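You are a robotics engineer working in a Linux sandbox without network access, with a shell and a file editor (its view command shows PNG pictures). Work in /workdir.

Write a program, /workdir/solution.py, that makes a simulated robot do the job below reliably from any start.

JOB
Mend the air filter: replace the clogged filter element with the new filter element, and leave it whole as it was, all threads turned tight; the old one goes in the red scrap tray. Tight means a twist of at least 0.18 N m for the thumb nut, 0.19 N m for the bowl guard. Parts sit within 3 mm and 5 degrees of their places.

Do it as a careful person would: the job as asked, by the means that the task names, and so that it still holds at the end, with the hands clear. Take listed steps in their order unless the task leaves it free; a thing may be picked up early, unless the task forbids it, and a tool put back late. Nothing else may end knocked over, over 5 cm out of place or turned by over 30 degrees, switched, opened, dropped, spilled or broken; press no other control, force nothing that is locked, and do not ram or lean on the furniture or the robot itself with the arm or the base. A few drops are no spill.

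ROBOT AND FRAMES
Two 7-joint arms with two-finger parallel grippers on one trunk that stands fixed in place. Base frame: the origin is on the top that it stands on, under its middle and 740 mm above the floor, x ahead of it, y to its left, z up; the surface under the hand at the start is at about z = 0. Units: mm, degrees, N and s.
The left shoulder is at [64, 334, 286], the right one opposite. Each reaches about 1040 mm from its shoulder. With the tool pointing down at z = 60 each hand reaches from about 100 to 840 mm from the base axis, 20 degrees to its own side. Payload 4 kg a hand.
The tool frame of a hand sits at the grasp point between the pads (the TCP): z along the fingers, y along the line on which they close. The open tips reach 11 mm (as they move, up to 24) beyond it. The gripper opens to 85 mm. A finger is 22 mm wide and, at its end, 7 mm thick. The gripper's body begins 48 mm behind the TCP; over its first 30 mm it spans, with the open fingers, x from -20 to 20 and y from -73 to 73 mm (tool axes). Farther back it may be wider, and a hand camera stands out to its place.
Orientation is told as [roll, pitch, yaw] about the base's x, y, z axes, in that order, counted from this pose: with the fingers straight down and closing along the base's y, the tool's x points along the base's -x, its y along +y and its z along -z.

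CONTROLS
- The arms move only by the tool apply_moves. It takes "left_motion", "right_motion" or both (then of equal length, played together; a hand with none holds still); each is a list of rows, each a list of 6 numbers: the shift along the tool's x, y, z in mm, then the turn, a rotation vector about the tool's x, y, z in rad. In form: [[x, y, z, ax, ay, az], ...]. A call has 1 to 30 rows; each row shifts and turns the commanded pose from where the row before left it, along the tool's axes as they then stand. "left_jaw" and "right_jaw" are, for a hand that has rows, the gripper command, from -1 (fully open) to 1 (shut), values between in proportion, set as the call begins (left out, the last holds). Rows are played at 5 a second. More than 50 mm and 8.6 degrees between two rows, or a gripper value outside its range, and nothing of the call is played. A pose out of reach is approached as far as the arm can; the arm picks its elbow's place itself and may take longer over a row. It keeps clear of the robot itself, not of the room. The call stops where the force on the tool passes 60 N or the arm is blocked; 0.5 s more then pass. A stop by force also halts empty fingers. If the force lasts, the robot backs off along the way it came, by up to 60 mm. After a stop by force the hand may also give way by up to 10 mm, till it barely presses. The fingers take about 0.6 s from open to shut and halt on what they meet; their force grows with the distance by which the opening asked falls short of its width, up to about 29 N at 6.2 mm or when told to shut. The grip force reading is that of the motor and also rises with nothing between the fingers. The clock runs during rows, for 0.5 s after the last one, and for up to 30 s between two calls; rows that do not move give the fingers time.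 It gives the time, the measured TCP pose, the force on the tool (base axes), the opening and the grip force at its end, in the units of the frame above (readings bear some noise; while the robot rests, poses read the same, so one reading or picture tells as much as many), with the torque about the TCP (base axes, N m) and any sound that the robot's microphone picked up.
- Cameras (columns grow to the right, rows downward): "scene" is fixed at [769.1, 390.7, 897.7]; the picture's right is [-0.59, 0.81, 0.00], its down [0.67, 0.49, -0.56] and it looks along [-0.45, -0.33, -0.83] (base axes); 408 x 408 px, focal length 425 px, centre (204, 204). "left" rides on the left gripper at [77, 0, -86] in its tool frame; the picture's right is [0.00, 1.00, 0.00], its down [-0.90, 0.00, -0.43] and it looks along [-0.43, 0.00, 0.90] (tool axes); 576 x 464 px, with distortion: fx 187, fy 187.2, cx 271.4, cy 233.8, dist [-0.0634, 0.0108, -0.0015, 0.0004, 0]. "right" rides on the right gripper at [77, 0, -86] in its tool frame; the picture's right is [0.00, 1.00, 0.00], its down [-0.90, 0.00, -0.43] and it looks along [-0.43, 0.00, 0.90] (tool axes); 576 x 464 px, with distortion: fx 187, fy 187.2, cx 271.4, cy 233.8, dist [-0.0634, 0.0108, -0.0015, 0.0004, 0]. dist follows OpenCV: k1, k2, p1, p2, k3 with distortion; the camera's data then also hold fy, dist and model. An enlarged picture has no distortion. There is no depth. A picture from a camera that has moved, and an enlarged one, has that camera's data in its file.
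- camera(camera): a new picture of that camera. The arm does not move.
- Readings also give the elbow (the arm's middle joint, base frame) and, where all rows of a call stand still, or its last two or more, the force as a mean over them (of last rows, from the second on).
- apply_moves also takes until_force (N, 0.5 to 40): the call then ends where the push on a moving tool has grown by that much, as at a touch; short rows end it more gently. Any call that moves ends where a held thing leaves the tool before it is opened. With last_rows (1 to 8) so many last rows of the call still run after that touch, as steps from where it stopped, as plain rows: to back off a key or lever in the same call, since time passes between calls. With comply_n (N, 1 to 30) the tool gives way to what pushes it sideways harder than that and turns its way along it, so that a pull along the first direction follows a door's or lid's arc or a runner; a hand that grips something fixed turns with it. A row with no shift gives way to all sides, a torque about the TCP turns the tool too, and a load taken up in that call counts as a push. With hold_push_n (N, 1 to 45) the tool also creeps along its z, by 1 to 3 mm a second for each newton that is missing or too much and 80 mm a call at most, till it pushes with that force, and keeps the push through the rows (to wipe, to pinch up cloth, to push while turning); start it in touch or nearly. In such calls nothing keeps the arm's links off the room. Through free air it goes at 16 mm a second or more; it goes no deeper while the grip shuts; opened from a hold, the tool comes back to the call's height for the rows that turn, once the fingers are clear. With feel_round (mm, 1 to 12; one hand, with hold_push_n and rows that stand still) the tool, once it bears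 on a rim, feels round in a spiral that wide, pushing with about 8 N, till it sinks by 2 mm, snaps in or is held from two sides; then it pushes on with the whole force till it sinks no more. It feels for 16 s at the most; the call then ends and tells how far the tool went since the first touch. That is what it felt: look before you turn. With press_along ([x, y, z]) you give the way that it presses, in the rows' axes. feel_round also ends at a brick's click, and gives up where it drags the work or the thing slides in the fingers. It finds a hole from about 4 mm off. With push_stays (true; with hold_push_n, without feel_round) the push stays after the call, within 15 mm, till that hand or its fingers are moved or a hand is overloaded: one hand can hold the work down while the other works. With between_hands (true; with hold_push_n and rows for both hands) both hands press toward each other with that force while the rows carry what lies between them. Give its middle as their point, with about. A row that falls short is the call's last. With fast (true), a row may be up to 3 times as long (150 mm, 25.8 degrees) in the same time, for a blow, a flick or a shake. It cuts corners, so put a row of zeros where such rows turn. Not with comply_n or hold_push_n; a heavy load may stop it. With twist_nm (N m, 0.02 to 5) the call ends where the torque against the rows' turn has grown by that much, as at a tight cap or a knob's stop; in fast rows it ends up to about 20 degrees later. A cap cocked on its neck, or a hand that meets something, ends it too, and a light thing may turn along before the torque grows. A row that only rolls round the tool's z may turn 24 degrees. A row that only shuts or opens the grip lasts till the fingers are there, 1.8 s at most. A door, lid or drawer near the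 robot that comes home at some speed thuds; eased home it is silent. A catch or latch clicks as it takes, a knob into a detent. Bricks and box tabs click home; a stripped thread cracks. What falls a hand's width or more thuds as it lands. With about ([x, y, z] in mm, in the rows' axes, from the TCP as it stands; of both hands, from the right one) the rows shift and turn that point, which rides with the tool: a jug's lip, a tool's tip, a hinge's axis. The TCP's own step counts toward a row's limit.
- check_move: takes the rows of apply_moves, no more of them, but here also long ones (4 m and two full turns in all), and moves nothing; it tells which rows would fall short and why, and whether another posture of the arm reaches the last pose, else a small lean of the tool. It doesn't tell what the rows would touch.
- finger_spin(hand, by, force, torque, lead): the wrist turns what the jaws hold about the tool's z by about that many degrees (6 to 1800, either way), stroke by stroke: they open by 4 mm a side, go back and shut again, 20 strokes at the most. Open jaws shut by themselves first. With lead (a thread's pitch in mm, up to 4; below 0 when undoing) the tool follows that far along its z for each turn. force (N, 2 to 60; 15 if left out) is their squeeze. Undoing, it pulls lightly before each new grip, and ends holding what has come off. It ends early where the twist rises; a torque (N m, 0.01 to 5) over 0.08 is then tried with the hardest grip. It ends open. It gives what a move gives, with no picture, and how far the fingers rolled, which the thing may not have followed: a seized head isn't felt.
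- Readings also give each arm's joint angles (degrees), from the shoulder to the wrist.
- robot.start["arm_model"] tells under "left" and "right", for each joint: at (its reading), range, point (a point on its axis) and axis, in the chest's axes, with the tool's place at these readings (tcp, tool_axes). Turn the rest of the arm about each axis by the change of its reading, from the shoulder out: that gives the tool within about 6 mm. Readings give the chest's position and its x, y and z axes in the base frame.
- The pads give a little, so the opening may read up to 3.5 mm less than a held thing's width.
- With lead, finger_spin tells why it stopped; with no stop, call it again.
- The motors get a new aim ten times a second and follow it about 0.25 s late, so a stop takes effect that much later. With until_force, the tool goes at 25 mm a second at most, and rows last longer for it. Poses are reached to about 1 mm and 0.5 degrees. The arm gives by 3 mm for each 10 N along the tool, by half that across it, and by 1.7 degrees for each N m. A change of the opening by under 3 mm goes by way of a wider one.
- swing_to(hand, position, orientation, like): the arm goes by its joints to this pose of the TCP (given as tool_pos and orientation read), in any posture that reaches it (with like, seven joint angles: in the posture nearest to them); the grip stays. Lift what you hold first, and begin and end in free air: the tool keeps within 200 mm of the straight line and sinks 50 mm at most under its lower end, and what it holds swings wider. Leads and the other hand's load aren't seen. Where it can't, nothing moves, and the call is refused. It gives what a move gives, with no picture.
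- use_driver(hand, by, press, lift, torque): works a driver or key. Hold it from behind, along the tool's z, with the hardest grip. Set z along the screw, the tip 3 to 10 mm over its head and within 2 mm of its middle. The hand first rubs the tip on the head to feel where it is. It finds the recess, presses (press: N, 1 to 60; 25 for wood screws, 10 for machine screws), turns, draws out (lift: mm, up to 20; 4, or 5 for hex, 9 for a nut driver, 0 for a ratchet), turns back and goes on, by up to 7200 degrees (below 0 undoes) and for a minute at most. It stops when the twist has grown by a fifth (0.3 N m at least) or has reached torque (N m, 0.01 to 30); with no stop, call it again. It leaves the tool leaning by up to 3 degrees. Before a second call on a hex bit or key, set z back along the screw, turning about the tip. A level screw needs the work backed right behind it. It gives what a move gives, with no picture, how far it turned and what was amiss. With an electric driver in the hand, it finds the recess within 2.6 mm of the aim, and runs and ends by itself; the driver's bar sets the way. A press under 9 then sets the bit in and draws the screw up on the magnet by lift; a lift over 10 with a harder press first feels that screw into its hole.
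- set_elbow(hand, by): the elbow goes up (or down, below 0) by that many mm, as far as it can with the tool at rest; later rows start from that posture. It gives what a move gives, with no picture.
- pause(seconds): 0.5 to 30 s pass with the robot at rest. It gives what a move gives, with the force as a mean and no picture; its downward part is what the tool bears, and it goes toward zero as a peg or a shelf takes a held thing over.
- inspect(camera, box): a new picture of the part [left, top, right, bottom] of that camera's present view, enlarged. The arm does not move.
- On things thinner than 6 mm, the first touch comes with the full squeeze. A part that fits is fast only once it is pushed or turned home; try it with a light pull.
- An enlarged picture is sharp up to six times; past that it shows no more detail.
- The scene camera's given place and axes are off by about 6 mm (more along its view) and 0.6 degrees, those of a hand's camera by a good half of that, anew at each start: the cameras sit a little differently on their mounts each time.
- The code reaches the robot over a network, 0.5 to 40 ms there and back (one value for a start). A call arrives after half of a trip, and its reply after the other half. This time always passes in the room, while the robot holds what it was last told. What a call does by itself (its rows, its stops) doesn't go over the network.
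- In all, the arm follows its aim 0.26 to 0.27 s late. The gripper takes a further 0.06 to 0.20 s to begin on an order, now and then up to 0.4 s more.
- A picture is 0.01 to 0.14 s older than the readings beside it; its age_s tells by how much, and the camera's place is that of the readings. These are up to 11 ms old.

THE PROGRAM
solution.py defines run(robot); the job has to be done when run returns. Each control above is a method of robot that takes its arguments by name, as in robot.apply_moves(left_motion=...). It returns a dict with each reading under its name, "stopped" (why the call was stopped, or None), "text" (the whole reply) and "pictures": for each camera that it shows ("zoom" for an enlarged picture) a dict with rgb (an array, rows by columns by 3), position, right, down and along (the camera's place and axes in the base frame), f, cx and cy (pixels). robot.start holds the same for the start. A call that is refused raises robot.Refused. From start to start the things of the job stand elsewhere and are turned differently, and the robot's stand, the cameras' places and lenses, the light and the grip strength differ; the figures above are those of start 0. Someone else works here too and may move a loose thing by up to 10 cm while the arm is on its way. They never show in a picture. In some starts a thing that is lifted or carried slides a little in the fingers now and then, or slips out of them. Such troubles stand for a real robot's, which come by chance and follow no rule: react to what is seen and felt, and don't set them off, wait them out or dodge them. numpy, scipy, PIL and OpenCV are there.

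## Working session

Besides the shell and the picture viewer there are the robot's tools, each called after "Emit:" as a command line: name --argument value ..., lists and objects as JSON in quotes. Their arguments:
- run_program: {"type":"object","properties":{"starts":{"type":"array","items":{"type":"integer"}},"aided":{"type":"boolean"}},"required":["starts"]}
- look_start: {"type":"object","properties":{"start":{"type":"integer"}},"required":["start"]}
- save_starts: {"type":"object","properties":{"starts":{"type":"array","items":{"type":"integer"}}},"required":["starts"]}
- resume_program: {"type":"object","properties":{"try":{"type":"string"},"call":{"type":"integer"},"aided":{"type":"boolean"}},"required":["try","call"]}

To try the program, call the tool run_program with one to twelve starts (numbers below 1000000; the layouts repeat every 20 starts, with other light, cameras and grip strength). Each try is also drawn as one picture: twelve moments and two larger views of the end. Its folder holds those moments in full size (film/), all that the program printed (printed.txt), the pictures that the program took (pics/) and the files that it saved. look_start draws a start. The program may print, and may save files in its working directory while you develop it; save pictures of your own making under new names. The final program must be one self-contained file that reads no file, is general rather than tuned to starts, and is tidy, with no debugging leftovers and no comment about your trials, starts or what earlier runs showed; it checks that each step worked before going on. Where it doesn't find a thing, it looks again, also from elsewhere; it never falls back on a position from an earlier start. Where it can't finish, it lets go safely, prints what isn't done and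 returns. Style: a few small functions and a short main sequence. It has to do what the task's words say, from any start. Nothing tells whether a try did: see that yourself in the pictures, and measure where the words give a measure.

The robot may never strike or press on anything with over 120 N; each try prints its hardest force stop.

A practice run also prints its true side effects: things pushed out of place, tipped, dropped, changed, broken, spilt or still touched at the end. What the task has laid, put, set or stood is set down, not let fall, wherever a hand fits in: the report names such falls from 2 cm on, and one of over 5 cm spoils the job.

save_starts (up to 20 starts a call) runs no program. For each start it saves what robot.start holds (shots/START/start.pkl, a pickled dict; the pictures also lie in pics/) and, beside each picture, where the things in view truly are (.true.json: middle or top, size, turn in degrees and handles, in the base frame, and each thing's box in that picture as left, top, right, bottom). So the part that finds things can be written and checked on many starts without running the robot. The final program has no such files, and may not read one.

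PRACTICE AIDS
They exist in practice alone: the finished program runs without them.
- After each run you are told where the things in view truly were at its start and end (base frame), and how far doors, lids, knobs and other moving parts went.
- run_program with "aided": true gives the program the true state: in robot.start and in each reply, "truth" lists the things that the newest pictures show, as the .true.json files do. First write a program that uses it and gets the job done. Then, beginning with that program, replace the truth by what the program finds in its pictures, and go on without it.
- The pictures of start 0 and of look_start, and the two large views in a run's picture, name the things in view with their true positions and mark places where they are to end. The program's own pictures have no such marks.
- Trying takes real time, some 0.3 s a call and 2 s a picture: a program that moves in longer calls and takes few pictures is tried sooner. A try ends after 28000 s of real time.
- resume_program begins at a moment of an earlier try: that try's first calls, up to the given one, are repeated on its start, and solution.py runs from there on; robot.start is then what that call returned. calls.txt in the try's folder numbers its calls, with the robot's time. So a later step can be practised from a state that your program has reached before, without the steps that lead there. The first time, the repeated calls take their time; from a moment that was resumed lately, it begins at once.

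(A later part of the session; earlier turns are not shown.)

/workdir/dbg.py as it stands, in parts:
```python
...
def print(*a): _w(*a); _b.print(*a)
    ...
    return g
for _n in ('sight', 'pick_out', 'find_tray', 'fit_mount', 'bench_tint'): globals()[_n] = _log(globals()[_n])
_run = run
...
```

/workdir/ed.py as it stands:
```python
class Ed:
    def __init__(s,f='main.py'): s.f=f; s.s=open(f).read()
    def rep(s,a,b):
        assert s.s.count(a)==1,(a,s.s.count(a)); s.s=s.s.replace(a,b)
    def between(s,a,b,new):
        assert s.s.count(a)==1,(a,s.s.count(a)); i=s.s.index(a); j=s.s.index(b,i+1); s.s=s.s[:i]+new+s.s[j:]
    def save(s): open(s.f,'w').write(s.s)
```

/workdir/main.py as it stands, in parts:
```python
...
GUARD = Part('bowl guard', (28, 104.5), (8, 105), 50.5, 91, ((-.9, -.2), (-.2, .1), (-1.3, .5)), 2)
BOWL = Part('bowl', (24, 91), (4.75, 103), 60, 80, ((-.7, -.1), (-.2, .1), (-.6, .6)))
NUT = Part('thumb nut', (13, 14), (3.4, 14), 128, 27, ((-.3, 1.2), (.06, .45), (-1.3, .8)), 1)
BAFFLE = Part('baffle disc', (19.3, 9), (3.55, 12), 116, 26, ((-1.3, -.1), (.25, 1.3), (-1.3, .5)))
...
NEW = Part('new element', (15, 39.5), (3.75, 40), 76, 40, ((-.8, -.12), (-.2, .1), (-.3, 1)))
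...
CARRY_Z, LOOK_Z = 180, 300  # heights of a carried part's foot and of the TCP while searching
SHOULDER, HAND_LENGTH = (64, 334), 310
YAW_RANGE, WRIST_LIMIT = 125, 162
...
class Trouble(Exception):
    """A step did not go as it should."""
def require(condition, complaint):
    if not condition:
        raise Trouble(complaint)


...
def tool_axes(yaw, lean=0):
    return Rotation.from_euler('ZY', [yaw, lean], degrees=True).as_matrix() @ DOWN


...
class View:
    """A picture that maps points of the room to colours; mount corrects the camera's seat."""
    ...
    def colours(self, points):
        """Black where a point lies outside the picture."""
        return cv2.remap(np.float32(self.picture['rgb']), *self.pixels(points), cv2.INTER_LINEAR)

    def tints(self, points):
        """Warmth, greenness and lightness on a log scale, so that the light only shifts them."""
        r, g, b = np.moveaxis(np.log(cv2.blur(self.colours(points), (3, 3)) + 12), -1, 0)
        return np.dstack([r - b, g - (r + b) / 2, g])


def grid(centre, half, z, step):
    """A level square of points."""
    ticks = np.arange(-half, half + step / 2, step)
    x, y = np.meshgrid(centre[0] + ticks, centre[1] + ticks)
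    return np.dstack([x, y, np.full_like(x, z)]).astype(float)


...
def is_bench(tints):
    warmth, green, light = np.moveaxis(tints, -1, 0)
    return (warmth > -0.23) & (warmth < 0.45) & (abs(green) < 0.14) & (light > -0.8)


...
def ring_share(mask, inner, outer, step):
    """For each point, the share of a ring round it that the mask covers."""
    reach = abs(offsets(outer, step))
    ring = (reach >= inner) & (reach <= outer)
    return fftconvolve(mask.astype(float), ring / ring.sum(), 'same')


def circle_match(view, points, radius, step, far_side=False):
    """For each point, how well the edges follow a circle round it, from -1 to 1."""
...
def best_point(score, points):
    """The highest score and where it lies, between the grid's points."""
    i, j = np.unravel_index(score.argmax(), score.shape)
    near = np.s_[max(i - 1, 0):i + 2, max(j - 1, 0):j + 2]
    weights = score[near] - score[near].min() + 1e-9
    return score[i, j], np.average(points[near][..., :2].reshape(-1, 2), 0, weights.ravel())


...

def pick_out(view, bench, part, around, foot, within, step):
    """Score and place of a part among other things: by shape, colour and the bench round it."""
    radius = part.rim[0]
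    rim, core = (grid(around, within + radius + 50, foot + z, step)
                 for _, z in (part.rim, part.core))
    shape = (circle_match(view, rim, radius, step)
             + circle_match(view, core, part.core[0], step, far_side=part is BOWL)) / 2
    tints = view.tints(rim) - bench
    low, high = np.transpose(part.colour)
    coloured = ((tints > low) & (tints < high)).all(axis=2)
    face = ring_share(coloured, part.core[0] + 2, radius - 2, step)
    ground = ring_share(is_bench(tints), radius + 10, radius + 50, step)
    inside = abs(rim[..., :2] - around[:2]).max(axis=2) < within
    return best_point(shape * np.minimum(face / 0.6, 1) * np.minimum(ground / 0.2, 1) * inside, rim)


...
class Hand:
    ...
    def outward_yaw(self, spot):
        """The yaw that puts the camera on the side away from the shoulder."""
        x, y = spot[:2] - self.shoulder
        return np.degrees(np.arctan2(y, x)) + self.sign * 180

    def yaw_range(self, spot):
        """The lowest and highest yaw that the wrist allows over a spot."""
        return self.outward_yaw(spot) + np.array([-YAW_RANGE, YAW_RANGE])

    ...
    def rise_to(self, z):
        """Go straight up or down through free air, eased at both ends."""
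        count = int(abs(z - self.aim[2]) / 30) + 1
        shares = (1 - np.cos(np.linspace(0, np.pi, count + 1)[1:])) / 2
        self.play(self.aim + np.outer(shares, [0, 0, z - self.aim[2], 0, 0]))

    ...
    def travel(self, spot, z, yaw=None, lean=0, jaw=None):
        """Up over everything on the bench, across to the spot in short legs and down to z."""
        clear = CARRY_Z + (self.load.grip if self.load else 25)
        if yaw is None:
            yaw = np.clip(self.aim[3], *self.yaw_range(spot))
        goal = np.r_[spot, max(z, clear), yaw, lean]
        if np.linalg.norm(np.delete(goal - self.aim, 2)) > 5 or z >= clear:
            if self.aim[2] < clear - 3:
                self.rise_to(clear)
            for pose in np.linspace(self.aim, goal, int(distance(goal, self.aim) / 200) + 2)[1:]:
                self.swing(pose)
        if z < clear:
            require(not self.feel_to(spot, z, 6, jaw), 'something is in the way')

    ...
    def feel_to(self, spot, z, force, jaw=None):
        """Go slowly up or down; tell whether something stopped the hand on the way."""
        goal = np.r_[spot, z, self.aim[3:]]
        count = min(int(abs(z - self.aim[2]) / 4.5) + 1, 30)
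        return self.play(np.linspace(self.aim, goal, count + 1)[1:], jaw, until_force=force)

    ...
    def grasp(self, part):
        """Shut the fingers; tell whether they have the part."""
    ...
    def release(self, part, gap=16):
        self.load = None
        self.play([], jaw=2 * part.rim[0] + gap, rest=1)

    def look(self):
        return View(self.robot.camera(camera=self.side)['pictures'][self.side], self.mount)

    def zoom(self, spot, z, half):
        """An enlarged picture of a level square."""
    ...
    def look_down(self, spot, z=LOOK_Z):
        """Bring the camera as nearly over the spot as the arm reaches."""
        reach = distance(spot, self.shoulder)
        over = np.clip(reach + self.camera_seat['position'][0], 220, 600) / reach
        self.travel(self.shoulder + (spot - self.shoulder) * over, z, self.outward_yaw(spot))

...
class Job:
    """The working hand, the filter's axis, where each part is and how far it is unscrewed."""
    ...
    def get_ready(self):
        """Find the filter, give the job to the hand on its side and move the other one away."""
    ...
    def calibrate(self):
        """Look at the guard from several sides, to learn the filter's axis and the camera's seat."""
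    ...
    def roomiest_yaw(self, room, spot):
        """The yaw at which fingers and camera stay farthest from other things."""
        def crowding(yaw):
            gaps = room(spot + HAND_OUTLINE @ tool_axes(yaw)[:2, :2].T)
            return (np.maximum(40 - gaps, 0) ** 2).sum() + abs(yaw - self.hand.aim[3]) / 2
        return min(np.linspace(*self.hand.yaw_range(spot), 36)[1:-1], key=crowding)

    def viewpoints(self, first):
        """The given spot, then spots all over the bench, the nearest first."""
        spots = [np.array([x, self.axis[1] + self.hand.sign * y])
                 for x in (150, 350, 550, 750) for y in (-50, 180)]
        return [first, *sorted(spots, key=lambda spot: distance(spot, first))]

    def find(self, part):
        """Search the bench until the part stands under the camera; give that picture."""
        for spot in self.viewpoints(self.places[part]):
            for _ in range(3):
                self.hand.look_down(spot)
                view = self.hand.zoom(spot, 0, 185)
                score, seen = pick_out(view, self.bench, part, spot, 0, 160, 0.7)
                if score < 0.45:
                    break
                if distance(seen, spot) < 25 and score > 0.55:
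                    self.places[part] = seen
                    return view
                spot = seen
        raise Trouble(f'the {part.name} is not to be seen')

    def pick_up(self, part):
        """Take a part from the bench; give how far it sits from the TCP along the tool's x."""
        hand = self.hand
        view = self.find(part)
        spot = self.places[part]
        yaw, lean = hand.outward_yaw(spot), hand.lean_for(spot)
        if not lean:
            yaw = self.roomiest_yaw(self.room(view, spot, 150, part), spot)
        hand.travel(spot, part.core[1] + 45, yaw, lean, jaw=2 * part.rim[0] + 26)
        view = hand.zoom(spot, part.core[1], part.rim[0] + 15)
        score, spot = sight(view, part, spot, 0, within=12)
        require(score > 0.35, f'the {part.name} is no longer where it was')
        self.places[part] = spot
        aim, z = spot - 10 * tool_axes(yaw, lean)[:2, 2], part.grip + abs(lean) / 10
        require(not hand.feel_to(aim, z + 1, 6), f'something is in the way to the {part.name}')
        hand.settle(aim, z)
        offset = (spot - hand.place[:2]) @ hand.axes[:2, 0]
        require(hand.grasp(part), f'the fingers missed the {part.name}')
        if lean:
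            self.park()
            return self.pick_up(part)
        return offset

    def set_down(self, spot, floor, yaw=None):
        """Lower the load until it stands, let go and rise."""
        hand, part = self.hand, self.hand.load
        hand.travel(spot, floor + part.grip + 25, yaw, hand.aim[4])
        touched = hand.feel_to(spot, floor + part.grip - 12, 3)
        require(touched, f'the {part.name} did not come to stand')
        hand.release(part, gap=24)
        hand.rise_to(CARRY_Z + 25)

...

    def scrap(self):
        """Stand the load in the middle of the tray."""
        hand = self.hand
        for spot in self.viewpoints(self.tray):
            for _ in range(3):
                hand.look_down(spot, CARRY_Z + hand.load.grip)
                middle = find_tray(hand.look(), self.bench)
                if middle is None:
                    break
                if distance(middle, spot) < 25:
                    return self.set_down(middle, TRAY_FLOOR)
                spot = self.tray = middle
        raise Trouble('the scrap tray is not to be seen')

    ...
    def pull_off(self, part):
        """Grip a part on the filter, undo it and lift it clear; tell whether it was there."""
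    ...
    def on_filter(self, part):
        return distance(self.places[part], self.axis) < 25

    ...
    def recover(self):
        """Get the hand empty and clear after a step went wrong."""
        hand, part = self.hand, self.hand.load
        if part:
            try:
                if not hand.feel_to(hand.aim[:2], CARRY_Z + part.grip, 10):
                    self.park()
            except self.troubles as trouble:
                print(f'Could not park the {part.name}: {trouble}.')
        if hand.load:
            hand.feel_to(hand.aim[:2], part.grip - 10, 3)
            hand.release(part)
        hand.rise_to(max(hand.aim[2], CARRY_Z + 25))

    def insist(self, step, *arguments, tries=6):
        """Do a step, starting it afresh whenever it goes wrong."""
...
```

Emit:
run_program --starts '[41,43,44,53,60,61,62,63,64,65,66,67]'

```text
start 41: the program ran to its end; ended at 201 s after 80 calls; force stops 0; side effects: af element is still touched; picture: runs/024_start41/film.png
truly, at the start (base frame, mm): swirl ring middle [410.0, 85.0, 71.0], turned 180.0 degrees; new filter element middle [514.0, 148.0, 20.0], turned -135.0 degrees; clear filter bowl middle [410.0, 85.0, 112.0], turned 180.0 degrees; bowl guard middle [410.0, 85.0, 103.0], turned 180.0 degrees; clogged filter element middle [410.0, 85.0, 96.0], turned 180.0 degrees; scrap top [175.0, 85.0, 4.0], turned 180.0 degrees; air filter leaflet middle [459.0, -184.0, 133.0], turned 172.0 degrees
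truly, at the end (base frame, mm): swirl ring middle [410.0, 85.0, 71.0], turned 180.0 degrees; new filter element middle [360.0, 320.0, 199.0], turned 156.0 degrees; clear filter bowl middle [410.0, 85.0, 112.0], turned 180.0 degrees; bowl guard middle [410.0, 85.0, 103.0], turned 180.0 degrees; clogged filter element middle [410.0, 85.0, 96.0], turned 180.0 degrees; scrap top [175.0, 85.0, 4.0], turned 180.0 degrees; red scrap tray middle [175.0, 85.0, 18.0], turned 180.0 degrees; air filter leaflet middle [459.0, -184.0, 133.0], turned 172.0 degrees
no slip new element

start 43: the program ran to its end; ended at 230 s after 86 calls; force stops 0; side effects: af guard is still touched; picture: runs/024_start43/film.png
truly, at the start (base frame, mm): swirl ring middle [390.0, -85.0, 71.0], turned 0.0 degrees; new filter element middle [238.0, -51.0, 20.0], turned 165.0 degrees; clear filter bowl middle [390.0, -85.0, 112.0], turned 0.0 degrees; bowl guard middle [390.0, -85.0, 103.0], turned 0.0 degrees; clogged filter element middle [390.0, -85.0, 96.0], turned 0.0 degrees; scrap top [625.0, -85.0, 4.0], turned 0.0 degrees; air filter leaflet middle [405.0, 122.0, 133.0], turned 0.0 degrees
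truly, at the end (base frame, mm): swirl ring middle [390.0, -85.0, 71.0], turned 0.0 degrees; new filter element middle [238.0, -51.0, 20.0], turned 165.0 degrees; baffle disc middle [390.0, -85.0, 122.0], turned 0.0 degrees; clear filter bowl middle [391.0, -86.0, 112.0], turned -1.0 degrees; thumb nut middle [390.0, -85.0, 135.0], turned 0.0 degrees; bowl guard middle [359.0, -320.0, 232.0], turned -97.0 degrees; clogged filter element middle [390.0, -85.0, 96.0], turned 0.0 degrees; scrap top [625.0, -85.0, 4.0], turned 0.0 degrees; air filter leaflet middle [405.0, 122.0, 133.0], turned 0.0 degrees; red scrap tray middle [625.0, -85.0, 18.0], turned 0.0 degrees
no slip bowl guard

start 44: the program ran to its end; ended at 276 s after 101 calls; force stops 0; side effects: af bowl is still touched; picture: runs/024_start44/film.png
truly, at the start (base frame, mm): new filter element middle [231.0, -124.0, 20.0], turned -126.0 degrees; clear filter bowl middle [390.0, -85.0, 112.0], turned 0.0 degrees; bowl guard middle [390.0, -85.0, 103.0], turned 0.0 degrees; clogged filter element middle [390.0, -85.0, 96.0], turned 0.0 degrees; scrap top [625.0, -85.0, 4.0], turned 0.0 degrees; air filter leaflet middle [452.0, 146.0, 133.0], turned 8.0 degrees
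truly, at the end (base frame, mm): swirl ring middle [390.0, -85.0, 71.0], turned 0.0 degrees; new filter element middle [231.0, -124.0, 20.0], turned -126.0 degrees; baffle disc middle [390.0, -85.0, 122.0], turned 0.0 degrees; clear filter bowl middle [361.0, -320.0, 220.0], turned 82.0 degrees; thumb nut middle [390.0, -85.0, 135.0], turned 0.0 degrees; bowl guard middle [460.0, -225.0, 52.0], turned 171.0 degrees; clogged filter element middle [390.0, -85.0, 96.0], turned 0.0 degrees; scrap top [625.0, -85.0, 4.0], turned 0.0 degrees; air filter leaflet middle [452.0, 146.0, 133.0], turned 8.0 degrees; red scrap tray middle [625.0, -85.0, 18.0], turned 0.0 degrees
no slip bowl

start 53: the program ran to its end; ended at 237 s after 95 calls; force stops 0; side effects: af guard is still touched; picture: runs/024_start53/film.png
truly, at the start (base frame, mm): swirl ring middle [460.0, 85.0, 71.0], turned 180.0 degrees; new filter element middle [742.0, 31.0, 20.0], turned -35.0 degrees; clear filter bowl middle [460.0, 85.0, 112.0], turned 180.0 degrees; bowl guard middle [460.0, 85.0, 103.0], turned 180.0 degrees; clogged filter element middle [460.0, 85.0, 96.0], turned 180.0 degrees; scrap top [225.0, 85.0, 4.0], turned 180.0 degrees; air filter leaflet middle [383.0, -103.0, 133.0], turned 178.0 degrees; red scrap tray middle [225.0, 85.0, 18.0], turned 180.0 degrees
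truly, at the end (base frame, mm): swirl ring middle [460.0, 85.0, 71.0], turned 180.0 degrees; new filter element middle [742.0, 31.0, 20.0], turned -35.0 degrees; baffle disc middle [460.0, 85.0, 122.0], turned 180.0 degrees; clear filter bowl middle [459.0, 85.0, 112.0], turned -179.0 degrees; thumb nut middle [460.0, 85.0, 135.0], turned 180.0 degrees; bowl guard middle [361.0, 320.0, 232.0], turned -172.0 degrees; clogged filter element middle [460.0, 85.0, 96.0], turned 180.0 degrees; scrap top [225.0, 85.0, 4.0], turned 180.0 degrees; red scrap tray middle [225.0, 85.0, 18.0], turned 180.0 degrees; air filter leaflet middle [383.0, -103.0, 133.0], turned 178.0 degrees
no slip bowl guard

start 60: the program ran to its end; ended at 237 s after 98 calls; force stops 0; side effects: af guard is still touched; picture: runs/024_start60/film.png
truly, at the start (base frame, mm): swirl ring middle [360.0, 85.0, 71.0], turned 180.0 degrees; new filter element middle [592.0, 129.0, 20.0], turned -157.0 degrees; clear filter bowl middle [360.0, 85.0, 112.0], turned 180.0 degrees; bowl guard middle [360.0, 85.0, 103.0], turned 180.0 degrees; clogged filter element middle [360.0, 85.0, 96.0], turned 180.0 degrees; scrap top [125.0, 85.0, 4.0], turned 180.0 degrees; air filter leaflet middle [451.0, -183.0, 133.0], turned 173.0 degrees
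truly, at the end (base frame, mm): swirl ring middle [360.0, 85.0, 71.0], turned 180.0 degrees; new filter element middle [592.0, 129.0, 20.0], turned -157.0 degrees; baffle disc middle [360.0, 85.0, 122.0], turned 180.0 degrees; clear filter bowl middle [360.0, 86.0, 112.0], turned 180.0 degrees; thumb nut middle [360.0, 85.0, 135.0], turned 180.0 degrees; bowl guard middle [360.0, 320.0, 233.0], turned 143.0 degrees; clogged filter element middle [360.0, 85.0, 96.0], turned 180.0 degrees; scrap top [125.0, 85.0, 4.0], turned 180.0 degrees; air filter leaflet middle [451.0, -183.0, 133.0], turned 173.0 degrees; red scrap tray middle [125.0, 85.0, 18.0], turned 180.0 degrees
no slip bowl guard

start 61: the program ran to its end; ended at 239 s after 101 calls; force stops 0; side effects: af guard is still touched; picture: runs/024_start61/film.png
truly, at the start (base frame, mm): swirl ring middle [410.0, 85.0, 71.0], turned 180.0 degrees; new filter element middle [514.0, 148.0, 20.0], turned -135.0 degrees; clear filter bowl middle [410.0, 85.0, 112.0], turned 180.0 degrees; bowl guard middle [410.0, 85.0, 103.0], turned 180.0 degrees; clogged filter element middle [410.0, 85.0, 96.0], turned 180.0 degrees; scrap top [175.0, 85.0, 4.0], turned 180.0 degrees; air filter leaflet middle [459.0, -184.0, 133.0], turned 172.0 degrees
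truly, at the end (base frame, mm): swirl ring middle [410.0, 85.0, 71.0], turned 180.0 degrees; new filter element middle [514.0, 148.0, 20.0], turned -135.0 degrees; baffle disc middle [410.0, 85.0, 122.0], turned 180.0 degrees; clear filter bowl middle [409.0, 85.0, 112.0], turned 180.0 degrees; thumb nut middle [410.0, 85.0, 135.0], turned 180.0 degrees; bowl guard middle [359.0, 320.0, 233.0], turned 156.0 degrees; clogged filter element middle [410.0, 85.0, 96.0], turned 180.0 degrees; scrap top [175.0, 85.0, 4.0], turned 180.0 degrees; air filter leaflet middle [459.0, -184.0, 133.0], turned 172.0 degrees; red scrap tray middle [175.0, 85.0, 18.0], turned 180.0 degrees
no slip bowl guard

start 62: the program ran to its end; ended at 237 s after 98 calls; force stops 0; side effects: af guard is still touched; picture: runs/024_start62/film.png
truly, at the start (base frame, mm): swirl ring middle [460.0, 85.0, 71.0], turned 180.0 degrees; new filter element middle [753.0, 27.0, 20.0], turned -36.0 degrees; clear filter bowl middle [460.0, 85.0, 112.0], turned 180.0 degrees; bowl guard middle [460.0, 85.0, 103.0], turned 180.0 degrees; clogged filter element middle [460.0, 85.0, 96.0], turned 180.0 degrees; scrap top [225.0, 85.0, 4.0], turned 180.0 degrees; air filter leaflet middle [471.0, -215.0, 133.0], turned 164.0 degrees; red scrap tray middle [225.0, 85.0, 18.0], turned 180.0 degrees
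truly, at the end (base frame, mm): swirl ring middle [460.0, 85.0, 71.0], turned 180.0 degrees; new filter element middle [753.0, 27.0, 20.0], turned -36.0 degrees; baffle disc middle [460.0, 85.0, 122.0], turned 180.0 degrees; clear filter bowl middle [460.0, 86.0, 112.0], turned 180.0 degrees; thumb nut middle [460.0, 85.0, 135.0], turned 180.0 degrees; bowl guard middle [360.0, 320.0, 233.0], turned -168.0 degrees; clogged filter element middle [460.0, 85.0, 96.0], turned 180.0 degrees; scrap top [225.0, 85.0, 4.0], turned 180.0 degrees; red scrap tray middle [225.0, 85.0, 18.0], turned 180.0 degrees; air filter leaflet middle [471.0, -215.0, 133.0], turned 164.0 degrees
no slip bowl guard

start 63: the program ran to its end; ended at 235 s after 88 calls; force stops 0; side effects: af guard is still touched; picture: runs/024_start63/film.png
truly, at the start (base frame, mm): swirl ring middle [390.0, -85.0, 71.0], turned 0.0 degrees; new filter element middle [238.0, -51.0, 20.0], turned 165.0 degrees; clear filter bowl middle [390.0, -85.0, 112.0], turned 0.0 degrees; bowl guard middle [390.0, -85.0, 103.0], turned 0.0 degrees; clogged filter element middle [390.0, -85.0, 96.0], turned 0.0 degrees; scrap top [625.0, -85.0, 4.0], turned 0.0 degrees; air filter leaflet middle [405.0, 122.0, 133.0], turned 0.0 degrees; red scrap tray middle [625.0, -85.0, 18.0], turned 0.0 degrees
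truly, at the end (base frame, mm): swirl ring middle [390.0, -85.0, 71.0], turned 0.0 degrees; new filter element middle [238.0, -51.0, 20.0], turned 165.0 degrees; baffle disc middle [390.0, -85.0, 122.0], turned 0.0 degrees; clear filter bowl middle [389.0, -85.0, 112.0], turned 0.0 degrees; thumb nut middle [390.0, -85.0, 135.0], turned 0.0 degrees; bowl guard middle [360.0, -320.0, 233.0], turned -96.0 degrees; clogged filter element middle [390.0, -85.0, 96.0], turned 0.0 degrees; scrap top [625.0, -85.0, 4.0], turned 0.0 degrees; air filter leaflet middle [405.0, 122.0, 133.0], turned 0.0 degrees; red scrap tray middle [625.0, -85.0, 18.0], turned 0.0 degrees
no slip bowl guard

start 64: the program ran to its end; ended at 278 s after 100 calls; force stops 0; side effects: af bowl is still touched; picture: runs/024_start64/film.png
truly, at the start (base frame, mm): new filter element middle [231.0, -124.0, 20.0], turned -126.0 degrees; clear filter bowl middle [390.0, -85.0, 112.0], turned 0.0 degrees; bowl guard middle [390.0, -85.0, 103.0], turned 0.0 degrees; clogged filter element middle [390.0, -85.0, 96.0], turned 0.0 degrees; scrap top [625.0, -85.0, 4.0], turned 0.0 degrees; air filter leaflet middle [452.0, 146.0, 133.0], turned 8.0 degrees
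truly, at the end (base frame, mm): swirl ring middle [390.0, -85.0, 71.0], turned 0.0 degrees; new filter element middle [231.0, -124.0, 20.0], turned -126.0 degrees; baffle disc middle [390.0, -85.0, 122.0], turned 0.0 degrees; clear filter bowl middle [360.0, -320.0, 231.0], turned 90.0 degrees; thumb nut middle [390.0, -85.0, 135.0], turned 0.0 degrees; bowl guard middle [460.0, -225.0, 52.0], turned 171.0 degrees; clogged filter element middle [390.0, -85.0, 96.0], turned 0.0 degrees; scrap top [625.0, -85.0, 4.0], turned 0.0 degrees; air filter leaflet middle [452.0, 146.0, 133.0], turned 8.0 degrees; red scrap tray middle [625.0, -85.0, 18.0], turned 0.0 degrees
no slip bowl

start 65: the program ran to its end; ended at 230 s after 85 calls; force stops 0; side effects: af guard is still touched; picture: runs/024_start65/film.png
truly, at the start (base frame, mm): swirl ring middle [390.0, -85.0, 71.0], turned 0.0 degrees; new filter element middle [272.0, -11.0, 20.0], turned -74.0 degrees; clear filter bowl middle [390.0, -85.0, 112.0], turned 0.0 degrees; bowl guard middle [390.0, -85.0, 103.0], turned 0.0 degrees; clogged filter element middle [390.0, -85.0, 96.0], turned 0.0 degrees; scrap top [625.0, -85.0, 4.0], turned 0.0 degrees; air filter leaflet middle [506.0, 203.0, 133.0], turned 10.0 degrees
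truly, at the end (base frame, mm): swirl ring middle [390.0, -85.0, 71.0], turned 0.0 degrees; new filter element middle [272.0, -11.0, 20.0], turned -74.0 degrees; baffle disc middle [390.0, -85.0, 122.0], turned 0.0 degrees; clear filter bowl middle [390.0, -86.0, 112.0], turned 0.0 degrees; thumb nut middle [390.0, -85.0, 135.0], turned 0.0 degrees; bowl guard middle [359.0, -320.0, 233.0], turned -96.0 degrees; clogged filter element middle [390.0, -85.0, 96.0], turned 0.0 degrees; scrap top [625.0, -85.0, 4.0], turned 0.0 degrees; air filter leaflet middle [506.0, 203.0, 133.0], turned 10.0 degrees; red scrap tray middle [625.0, -85.0, 18.0], turned 0.0 degrees
no slip bowl guard

start 66: the program ran to its end; ended at 266 s after 113 calls; force stops 0; side effects: af bowl is still touched; picture: runs/024_start66/film.png
truly, at the start (base frame, mm): swirl ring middle [410.0, 85.0, 71.0], turned 180.0 degrees; new filter element middle [630.0, 171.0, 20.0], turned -171.0 degrees; clear filter bowl middle [410.0, 85.0, 112.0], turned 180.0 degrees; bowl guard middle [410.0, 85.0, 103.0], turned 180.0 degrees; clogged filter element middle [410.0, 85.0, 96.0], turned 180.0 degrees; scrap top [175.0, 85.0, 4.0], turned 180.0 degrees; air filter leaflet middle [436.0, -215.0, 133.0], turned 164.0 degrees; red scrap tray middle [175.0, 85.0, 18.0], turned 180.0 degrees
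truly, at the end (base frame, mm): swirl ring middle [410.0, 85.0, 71.0], turned 180.0 degrees; new filter element middle [630.0, 171.0, 20.0], turned -171.0 degrees; baffle disc middle [410.0, 85.0, 122.0], turned 180.0 degrees; clear filter bowl middle [360.0, 319.0, 231.0], turned 88.0 degrees; thumb nut middle [410.0, 85.0, 135.0], turned 180.0 degrees; bowl guard middle [350.0, 226.0, 52.0], turned -112.0 degrees; clogged filter element middle [410.0, 85.0, 96.0], turned 180.0 degrees; scrap top [175.0, 85.0, 4.0], turned 180.0 degrees; air filter leaflet middle [436.0, -215.0, 133.0], turned 164.0 degrees; red scrap tray middle [175.0, 85.0, 18.0], turned 180.0 degrees
no slip bowl

start 67: the program ran to its end; ended at 239 s after 95 calls; force stops 0; side effects: af guard is still touched; picture: runs/024_start67/film.png
truly, at the start (base frame, mm): swirl ring middle [410.0, 85.0, 71.0], turned 180.0 degrees; new filter element middle [502.0, -1.0, 20.0], turned -58.0 degrees; clear filter bowl middle [410.0, 85.0, 112.0], turned 180.0 degrees; bowl guard middle [410.0, 85.0, 103.0], turned 180.0 degrees; clogged filter element middle [410.0, 85.0, 96.0], turned 180.0 degrees; scrap top [175.0, 85.0, 4.0], turned 180.0 degrees; air filter leaflet middle [427.0, -215.0, 133.0], turned 171.0 degrees
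truly, at the end (base frame, mm): swirl ring middle [410.0, 85.0, 71.0], turned 180.0 degrees; new filter element middle [502.0, -1.0, 20.0], turned -58.0 degrees; baffle disc middle [410.0, 85.0, 122.0], turned 180.0 degrees; clear filter bowl middle [409.0, 84.0, 112.0], turned -180.0 degrees; thumb nut middle [410.0, 85.0, 135.0], turned 180.0 degrees; bowl guard middle [360.0, 320.0, 232.0], turned 167.0 degrees; clogged filter element middle [410.0, 85.0, 96.0], turned 180.0 degrees; scrap top [175.0, 85.0, 4.0], turned 180.0 degrees; air filter leaflet middle [427.0, -215.0, 133.0], turned 171.0 degrees; red scrap tray middle [175.0, 85.0, 18.0], turned 180.0 degrees
no slip bowl guard
```

```bash
cd /workdir && cat > /tmp/e4.py <<'EOF'
import sys; sys.path.insert(0,'/workdir')
from ed import Ed
e=Ed()
e.rep("CARRY_Z, LOOK_Z = 180, 300 ","CARRY_Z, LOOK_Z = 190, 300 ")
e.rep("""def offsets(radius""","""def has_colour(tints, part):
    low, high = np.transpose(part.colour)
    return ((tints > low) & (tints < high)).all(axis=2)


def offsets(radius""")
e.rep("""    low, high = np.transpose(part.colour)
    coloured = ((tints > low) & (tints < high)).all(axis=2)
    face = ring_share(coloured, part""","""    face = ring_share(has_colour(tints, part), part""")
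e.rep("""def find_tray(""",'''def pick_out_fallen(view, bench, part, around, within, others, step=1.5):
    """Score, middle and heading of a part that lies on its side, away from the other things."""
    radius, length = part.rim
    points = grid(around, within + length, radius, step)
    coloured = has_colour(view.tints(points) - bench, part)
    allowed = abs(points[..., :2] - around).max(axis=2) < within
    for other in others:
        allowed &= distance(points, other) > radius + 20

    def match(heading):
        offset = offsets(length, step) / np.exp(1j * np.radians(heading))
        beyond = np.maximum(abs(offset.real) - length / 2, abs(offset.imag) - radius)
        body, border = beyond < 0, (beyond > 2) & (beyond < 12)
        score = fftconvolve(coloured, body / body.sum() - border / border.sum(), 'same')
        return *best_point(score * allowed, points), heading
    return best(map(match, range(0, 180, 5)))


def find_tray(''')
e.rep("""def distance(a, b):""",'''def best(findings):
    """The finding with the highest score, which comes first in each."""
    return max(findings, key=lambda finding: finding[0])


def distance(a, b):''')
e.rep("""max((pick_out(view, bench, GUARD, (420, 0), GUARD.seat, 300, 1.5)
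                                    for view, bench in zip(views, benches)), key=lambda s: s[0])""","""best(pick_out(view, bench, GUARD, (420, 0), GUARD.seat, 300, 1.5)
                                    for view, bench in zip(views, benches))""")
e.rep("""max((pick_out(view, bench, NEW, (420, 0), 0, 400, 1.5)
                                for view, bench in zip(views, benches)), key=lambda s: s[0])[1]""","""best(pick_out(view, bench, NEW, (420, 0), 0, 400, 1.5)
                                for view, bench in zip(views, benches))[1]""")
e.save()
EOF
python /tmp/e4.py; cat > /tmp/t5.py <<'EOF'
import sys; sys.path.insert(0,'/workdir')
import pickle,time,json,glob,re
from main import *
from PIL import Image
rows=[]
for s in (25,55):
    row=[]
    for part,(name,place,pic,mount,bench,axis) in zip((GUARD,BOWL,NEW),pickle.load(open(f'/workdir/runs/023_start{s}/views.pkl','rb'))):
        v=View(pic,mount);t=time.time()
        print(s,name,pick_out_fallen(v,bench,part,place,160,[axis]),round(time.time()-t,1),'standing',pick_out(v,bench,part,place,0,160,.7))
        P=grid(place,200,part.rim[0],1); c=v.colours(P); m=has_colour(v.tints(P)-bench,part)
        c[m]=c[m]*.5+[0,120,0]; row.append(c[::-1])
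    rows.append(np.hstack(row))
Image.fromarray(np.uint8(np.vstack(rows).clip(0,255))).save('/workdir/v/lying_mask.png')
EOF
python /tmp/t5.py; cat runs/022_start44/pics/004_zoom.json | head -c 600; cat runs/022_start44/pics/000_left.json | head -c 700
```

```text
25 bowl guard (np.float64(0.9156087381692454), array([ 661.9249684 , -281.45280008]), 30) 0.6 standing (np.float64(0.3019241850334239), array([ 670.99540405, -266.06718936]))
25 bowl (np.float64(0.9472652790771814), array([ 535.37964006, -210.03127555]), 50) 0.4 standing (np.float64(0.32181050013648715), array([ 374.54698473, -148.58740792]))
25 new element (np.float64(0.9601518026565466), array([ 597.81128529, -128.34892527]), 10) 0.2 standing (np.float64(0.31515725474925393), array([ 588.17365793, -130.55986582]))
55 bowl guard (np.float64(0.7237802535535923), array([536.51989762, 220.1916253 ]), 130) 0.8 standing (np.float64(0.28527688857543726), array([500.1224375 , 126.05363419]))
55 bowl (np.float64(0.8455853433898386), array([539.42919587, 215.58320969]), 135) 0.7 standing (np.float64(0.3434472659058963), array([485.20459444,  84.54806102]))
55 new element (np.float64(0.988136140785918), array([587.03200768, 141.58991924]), 150) 0.2 standing (np.float64(0.22125844943050393), array([582.546393  , 143.76843513]))
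{"position": [287.1, 93.4, 452.6], "right": [-0.0006, 1.0, -0.0001], "down": [0.9024, 0.0006, 0.431], "along": [0.431, 0.0002, -0.9024], "f": 187.0, "cx": 271.4, "cy": 233.8, "fy": 187.2, "dist": [-0.0634, 0.0108, -0.0015, 0.0004, 0], "model": "radial", "age_s": 0.021}cat: runs/022_start44/pics/004_zoom.json: No such file or directory
```

View /workdir/v/lying_mask.png

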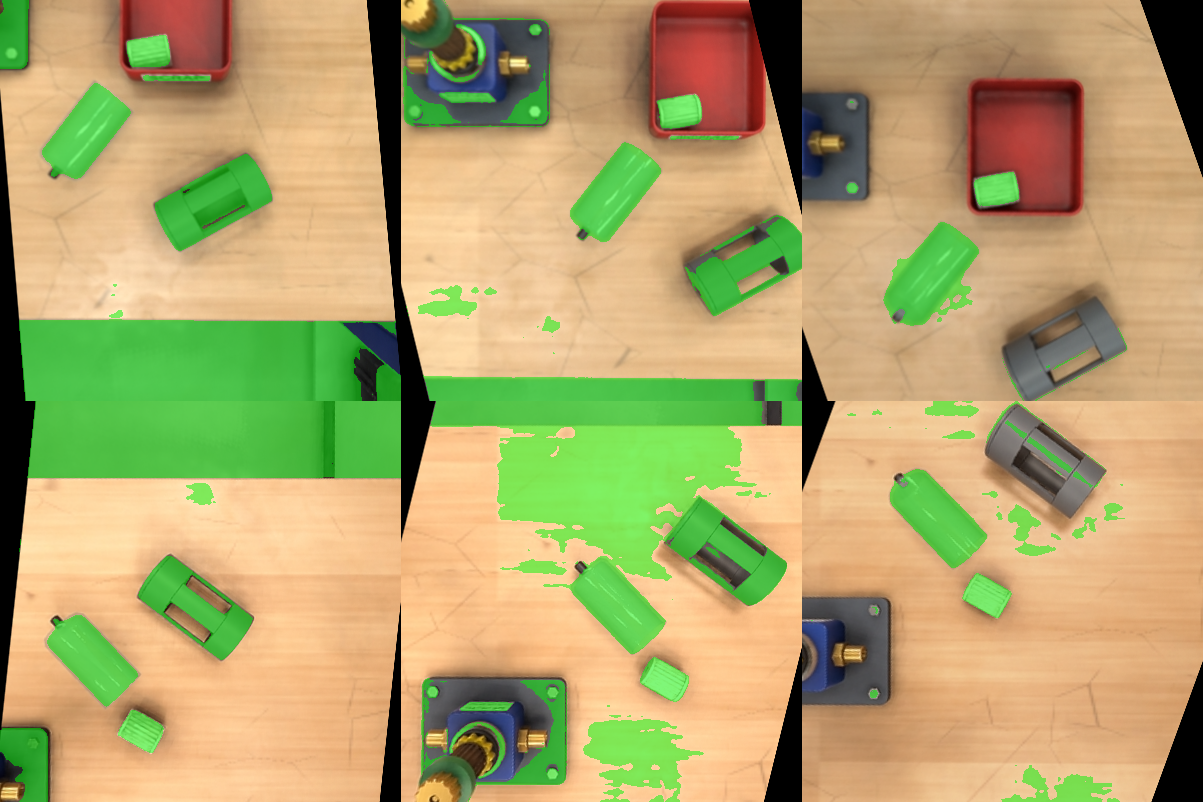

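```bash
cd /workdir && cat > /tmp/e5.py <<'EOF'
import sys; sys.path.insert(0,'/workdir')
from ed import Ed
e=Ed()
e.rep("""    coloured = has_colour(view.tints(points) - bench, part)
    allowed""","""    tints = view.tints(points) - bench
    coloured = ndimage.binary_closing(has_colour(tints, part) & ~is_bench(tints),
                                      abs(offsets(radius / 3, step)) <= radius / 3)
    allowed""")
e.rep("""def pick_out(view""",'''def sight_end(view, part, end, along, step=0.2):
    """How well the end of a lying part, which faces along, looks like its top."""
    upright = np.array([[-along[1], along[0], 0], [0, 0, 1], [0, 0, 0]])
    face = grid((0, 0), part.core[0] + 10, 0, step)
    score = circle_match(view, face @ upright + [*end, part.rim[0]], part.core[0], step)
    return (score * (distance(face, (0, 0)) < 9)).max()


def pick_out(view''')
e.rep("""            for pose in np.linspace(self.aim, goal, int(distance(goal, self.aim) / 200) + 2)[1:]:
""","""            legs = int(max(distance(goal, self.aim) / 200, abs(lean - self.aim[4]) / 30)) + 1
            for pose in np.linspace(self.aim, goal, legs + 1)[1:]:
""")
e.between("    def find(self","    def pick_up",'''    def spot_part(self, view, part, around):
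        """Score, place and heading of a part on the bench; no heading if it stands."""
        standing = (*pick_out(view, self.bench, part, around, 0, 160, 0.7), None)
        if standing[0] > 0.55 or part in (NUT, BAFFLE):
            return standing
        others = [place for other, place in self.places.items() if other is not part]
        fallen = pick_out_fallen(view, self.bench, part, around, 160, [self.axis, *others])
        return fallen if fallen[0] > 0.65 else standing

    def find(self, part):
        """Search the bench until the part is under the camera; give that picture and its heading."""
        for spot in self.viewpoints(self.places[part]):
            for _ in range(3):
                self.hand.look_down(spot)
                view = self.hand.zoom(spot, 0, 185)
                score, seen, heading = self.spot_part(view, part, spot)
                if score < 0.45:
                    break
                if distance(seen, spot) < 25 and score > 0.55:
                    self.places[part] = seen
                    return view, heading
                spot = seen
        raise Trouble(f'the {part.name} is not to be seen')

    def stand_up(self, part, heading):
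        """Grip a fallen part with the camera at its top end, tip it upright and park it."""
        hand, middle, (radius, length) = self.hand, self.places[part], part.rim
        outward = hand.outward_yaw(middle)
        nearer = (heading - outward + 90) % 180 - 90
        for turn in (nearer, nearer - np.copysign(180, nearer)):
            yaw = outward + np.clip(turn, -WRIST_LIMIT, WRIST_LIMIT)
            along = tool_axes(outward + turn)[:2, 0]
            end = middle + along * (part.core[1] - length / 2)
            hand.travel(end, radius + 45, yaw, jaw=85)
            if sight_end(hand.zoom(end, radius, radius + 10), part, end, along) > 0.4:
                hand.travel(middle + along * (part.grip - 8 - length / 2), radius + 11, yaw)
                require(hand.grasp(part), f'the fingers missed the fallen {part.name}')
                return self.park(tip=75)
        raise Trouble(f'the top of the fallen {part.name} is not to be made out')

''')
e.rep("""        view = self.find(part)
        spot = self.places[part]
""","""        view, heading = self.find(part)
        if heading is not None:
            self.stand_up(part, heading)
            return self.pick_up(part)
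        spot = self.places[part]
""")
e.between("    def set_down(","    def scrap(",'''    def set_down(self, spot, floor, yaw=None, lean=0):
        """Lower the load until it stands, let go and rise."""
        hand, part = self.hand, self.hand.load
        hand.travel(spot, floor + part.grip + 25, yaw, lean)
        require(hand.feel_to(spot, floor + 12, 3), f'the {part.name} did not come to stand')
        hand.release(part, gap=24)
        hand.rise_to(CARRY_Z + 25)

    def free_spot(self, room, lean):
        """A bare patch on the hand's own side of the filter; a leaning hand needs room behind it."""
        hand = self.hand
        spots = grid(self.axis + [0, hand.sign * 200], 200, 0, 10)[..., :2].reshape(-1, 2)
        spots = np.vstack([spots, spots + [100, 0]])
        reach = distance(spots, hand.shoulder)
        wrist_reach = reach - HAND_LENGTH * np.sin(np.radians(lean))
        gaps = np.minimum(room(spots), 85)
        for along in np.linspace(wrist_reach / reach, 1, 8):
            behind = hand.shoulder + (spots - hand.shoulder) * along[:, None]
            for tall in {GUARD, BOWL} - {hand.load}:
                gaps = np.minimum(gaps, distance(behind, self.places[tall]) - 45)
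        gaps[(abs(reach - 450) > 170) | (abs(wrist_reach - 450) > 170) | (spots[:, 0] < 200)] = 0
        choice = (gaps - distance(spots, self.axis) / 10).argmax()
        require(gaps[choice] > 40, f'there is no free place for the {hand.load.name}')
        return spots[choice]

    def park(self, tip=0):
        """Set the load down on the bench, first tipping the hand by so much."""
        hand, part, lean = self.hand, self.hand.load, round(self.hand.aim[4])
        lookout = self.axis + [0, hand.sign * 100]
        sideways = np.clip(hand.sign * 270, *hand.yaw_range(lookout))
        hand.travel(lookout, CARRY_Z + part.grip, sideways, lean)
        room = self.room(hand.look(), lookout, 360, part)
        spot = self.free_spot(room, lean + tip)
        yaw = hand.outward_yaw(spot) if lean + tip else self.roomiest_yaw(room, spot)
        self.set_down(spot, 0, yaw, lean + tip)

''')
e.rep("""        spots = grid(self.axis + [0, hand.sign * 200], 200, 0, 10)[..., :2].reshape(-1, 2)
        spots = np.vstack([spots, spots + [100, 0]])
""","""        spots = np.mgrid[200:700:10, 0:400:10].reshape(2, -1).T * (1, hand.sign) + (0, self.axis[1])
""")
e.rep(""" | (spots[:, 0] < 200)] = 0""","] = 0")
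e.rep("hand.feel_to(hand.aim[:2], part.grip - 10, 3)","hand.feel_to(hand.aim[:2], 12, 3)")
e.save()
EOF
python /tmp/e5.py; sed -i "s/('sight', 'pick_out',/('sight', 'sight_end', 'pick_out_fallen', 'pick_out',/" dbg.py; cat > lay.py <<'EOF'


def topple(job, rng):
    hand, part = job.hand, job.hand.load
    lookout = job.axis + [0, hand.sign * 100]
    hand.travel(lookout, CARRY_Z + part.grip, np.clip(hand.sign * 270, *hand.yaw_range(lookout)))
    room = job.room(hand.look(), lookout, 360, part)
    for _ in range(2000):
        r, b = rng.uniform(400, 560), rng.uniform(-25, -3)
        spot = hand.shoulder + r * np.array([np.cos(np.radians(b)), hand.sign * np.sin(np.radians(b))])
        turn = rng.uniform(-135, 135); lean = rng.choice([-42, 45]) if part.rim[0] > 20 else 50
        yaw = hand.outward_yaw(spot) + turn
        u = tool_axes(yaw, lean)[:2, 2]
        if not 300 < distance(spot - 310 * u, hand.shoulder) < 680 or min(room(np.array([spot, spot + 60 * u, spot - 100 * u]))) < 45: continue
        try:
            hand.travel(spot, CARRY_Z + part.grip, yaw)
            hand.travel(spot, part.grip + 25, yaw, lean)
            hand.feel_to(spot, 25, 2)
            break
        except job.troubles as t: print('staging', t); hand.rise_to(250)
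    hand.release(part, gap=29)
    hand.rise_to(260)
    print('staged', part.name, spot.round(), round(turn), lean)

def run(robot):
    rng = np.random.default_rng(int(abs(robot.start['left_tool_pos'][0]) * 10 + robot.start['left_ft_force'][0] * 100 + 1000))
    job = Job(robot)
    job.get_ready(); job.calibrate()
    for part in (GUARD, BOWL, NEW):
        if not (job.on_filter(part) and job.pull_off(part)): job.pick_up(part)
        topple(job, rng)
        try: job.insist(job.take_off, part, tries=2)
        except Trouble as t: print('FAILED', part.name)
EOF
cat main.py lay.py dbg.py > solution.py; python -c "import main"
```

```text
(no output)
```

Emit:
run_program --starts '[25,27,30,55]'

```text
start 25: the program ran to its end; ended at 597 s after 214 calls; force stops 0; side effects: none; picture: runs/025_start25/film.png
truly, at the start (base frame, mm): swirl ring middle [390.0, -85.0, 71.0], turned 0.0 degrees; new filter element middle [272.0, -11.0, 20.0], turned -74.0 degrees; clear filter bowl middle [390.0, -85.0, 112.0], turned 0.0 degrees; bowl guard middle [390.0, -85.0, 103.0], turned 0.0 degrees; clogged filter element middle [390.0, -85.0, 96.0], turned 0.0 degrees; scrap top [625.0, -85.0, 4.0], turned 0.0 degrees; air filter leaflet middle [506.0, 203.0, 133.0], turned 10.0 degrees; red scrap tray middle [625.0, -85.0, 18.0], turned 0.0 degrees
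truly, at the end (base frame, mm): swirl ring middle [390.0, -85.0, 71.0], turned 0.0 degrees; new filter element middle [242.0, -95.0, 15.0], turned 76.0 degrees; baffle disc middle [390.0, -85.0, 122.0], turned 0.0 degrees; clear filter bowl middle [391.0, -201.0, 24.0], turned -180.0 degrees; thumb nut middle [390.0, -85.0, 135.0], turned 0.0 degrees; bowl guard middle [598.0, -272.0, 28.0], turned -102.0 degrees; clogged filter element middle [390.0, -85.0, 96.0], turned 0.0 degrees; scrap top [625.0, -85.0, 4.0], turned 0.0 degrees; air filter leaflet middle [506.0, 203.0, 133.0], turned 10.0 degrees; red scrap tray middle [625.0, -85.0, 18.0], turned 0.0 degrees
staged bowl guard [ 576. -288.] -18 45
Trouble: the top of the fallen bowl guard is not to be made out.
Trouble: the top of the fallen bowl guard is not to be made out.
FAILED bowl guard
staged bowl [ 481. -289.] -125 -42
Trouble: it found no way there; nothing moved.
Could not park the bowl: there is no free place for the bowl.
Trouble: it found no way there; nothing moved.
Could not park the bowl: there is no free place for the bowl.
FAILED bowl
staged new element [ 476. -257.] -128 50
Trouble: there is no free place for the new element.
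Trouble: there is no free place for the new element.
FAILED new element

start 27: the program ran to its end; ended at 631 s after 265 calls; force stops 0; side effects: af bowl on the floor; picture: runs/025_start27/film.png
truly, at the start (base frame, mm): swirl ring middle [410.0, 85.0, 71.0], turned 180.0 degrees; new filter element middle [502.0, -1.0, 20.0], turned -58.0 degrees; clear filter bowl middle [410.0, 85.0, 112.0], turned 180.0 degrees; bowl guard middle [410.0, 85.0, 103.0], turned 180.0 degrees; clogged filter element middle [410.0, 85.0, 96.0], turned 180.0 degrees; scrap top [175.0, 85.0, 4.0], turned 180.0 degrees; air filter leaflet middle [427.0, -215.0, 133.0], turned 171.0 degrees; red scrap tray middle [175.0, 85.0, 18.0], turned 180.0 degrees
truly, at the end (base frame, mm): swirl ring middle [410.0, 85.0, 71.0], turned 180.0 degrees; new filter element middle [511.0, 279.0, 15.0], turned 136.0 degrees; baffle disc middle [410.0, 85.0, 122.0], turned 180.0 degrees; clear filter bowl middle [975.0, 1747.0, -716.0], turned 35.0 degrees; thumb nut middle [410.0, 85.0, 135.0], turned 180.0 degrees; bowl guard middle [550.0, 211.0, 28.0], turned 136.0 degrees; clogged filter element middle [410.0, 85.0, 96.0], turned 180.0 degrees; scrap top [175.0, 85.0, 4.0], turned 180.0 degrees; air filter leaflet middle [420.0, -233.0, 133.0], turned 175.0 degrees; red scrap tray middle [175.0, 85.0, 18.0], turned 180.0 degrees
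staging it found no way there; nothing moved
staged bowl guard [587. 198.] 77 -42
Trouble: it found no way there; nothing moved.
Trouble: it found no way there; nothing moved.
Could not park the bowl guard: it found no way there; nothing moved.
FAILED bowl guard
staged bowl [470. 299.] 23 -42
Trouble: it found no way there; nothing moved.
Trouble: it found no way there; nothing moved.
Could not park the bowl: it found no way there; nothing moved.
FAILED bowl
staged new element [575. 110.] 98 50
Trouble: it found no way there; nothing moved.
Could not park the new element: it found no way there; nothing moved.
Trouble: something is in the way.
FAILED new element

start 30: the program ran to its end; ended at 628 s after 241 calls; force stops 0; side effects: none; picture: runs/025_start30/film.png
truly, at the start (base frame, mm): swirl ring middle [390.0, -85.0, 71.0], turned 0.0 degrees; new filter element middle [247.0, -148.0, 20.0], turned -114.0 degrees; clear filter bowl middle [390.0, -85.0, 112.0], turned 0.0 degrees; bowl guard middle [390.0, -85.0, 103.0], turned 0.0 degrees; clogged filter element middle [390.0, -85.0, 96.0], turned 0.0 degrees; scrap top [625.0, -85.0, 4.0], turned 0.0 degrees; air filter leaflet middle [473.0, 140.0, 133.0], turned 8.0 degrees
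truly, at the end (base frame, mm): swirl ring middle [390.0, -85.0, 71.0], turned 0.0 degrees; new filter element middle [230.0, -95.0, 20.0], turned 120.0 degrees; baffle disc middle [390.0, -85.0, 122.0], turned 0.0 degrees; clear filter bowl middle [339.0, -225.0, 52.0], turned -59.0 degrees; thumb nut middle [390.0, -85.0, 135.0], turned 0.0 degrees; bowl guard middle [508.0, -230.0, 27.0], turned -125.0 degrees; clogged filter element middle [390.0, -85.0, 96.0], turned 0.0 degrees; scrap top [625.0, -85.0, 4.0], turned 0.0 degrees; air filter leaflet middle [473.0, 140.0, 133.0], turned 8.0 degrees; red scrap tray middle [625.0, -85.0, 18.0], turned 0.0 degrees
staged bowl guard [ 475. -299.] -129 -42
Trouble: it found no way there; nothing moved.
Could not park the bowl guard: it found no way there; nothing moved.
Trouble: it found no way there; nothing moved.
Could not park the bowl guard: it found no way there; nothing moved.
FAILED bowl guard
staged bowl [ 511. -230.] 128 -42
staged new element [ 623. -298.] 35 50
Trouble: it found no way there; nothing moved.
Could not park the new element: it found no way there; nothing moved.

start 55: the program ran to its end; ended at 625 s after 256 calls; force stops 0; side effects: af bowl on the floor; picture: runs/025_start55/film.png
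truly, at the start (base frame, mm): swirl ring middle [410.0, 85.0, 71.0], turned 180.0 degrees; new filter element middle [368.0, 230.0, 20.0], turned 76.0 degrees; clear filter bowl middle [410.0, 85.0, 112.0], turned 180.0 degrees; bowl guard middle [410.0, 85.0, 103.0], turned 180.0 degrees; clogged filter element middle [410.0, 85.0, 96.0], turned 180.0 degrees; scrap top [175.0, 85.0, 4.0], turned 180.0 degrees; air filter leaflet middle [339.0, -220.0, 133.0], turned 178.0 degrees
truly, at the end (base frame, mm): swirl ring middle [410.0, 85.0, 71.0], turned 180.0 degrees; new filter element middle [507.0, 283.0, 15.0], turned 136.0 degrees; baffle disc middle [410.0, 85.0, 122.0], turned 180.0 degrees; thumb nut middle [410.0, 85.0, 135.0], turned 180.0 degrees; bowl guard middle [394.0, 377.0, 28.0], turned -47.0 degrees; clogged filter element middle [410.0, 85.0, 96.0], turned 180.0 degrees; scrap top [175.0, 85.0, 4.0], turned 180.0 degrees; red scrap tray middle [175.0, 85.0, 18.0], turned 180.0 degrees; air filter leaflet middle [339.0, -220.0, 133.0], turned 178.0 degrees
staged bowl guard [553. 192.] 90 45
Trouble: the bowl guard slipped out of the fingers.
Trouble: it found no way there; nothing moved.
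Could not park the bowl guard: it found no way there; nothing moved.
FAILED bowl guard
staged bowl [562. 139.] -122 45
Trouble: it found no way there; nothing moved.
Could not park the bowl: it found no way there; nothing moved.
Trouble: the bowl is not to be seen.
FAILED bowl
staged new element [583. 134.] 106 50
Trouble: it found no way there; nothing moved.
Could not park the new element: it found no way there; nothing moved.
Trouble: the new element is not to be seen.
FAILED new element
```

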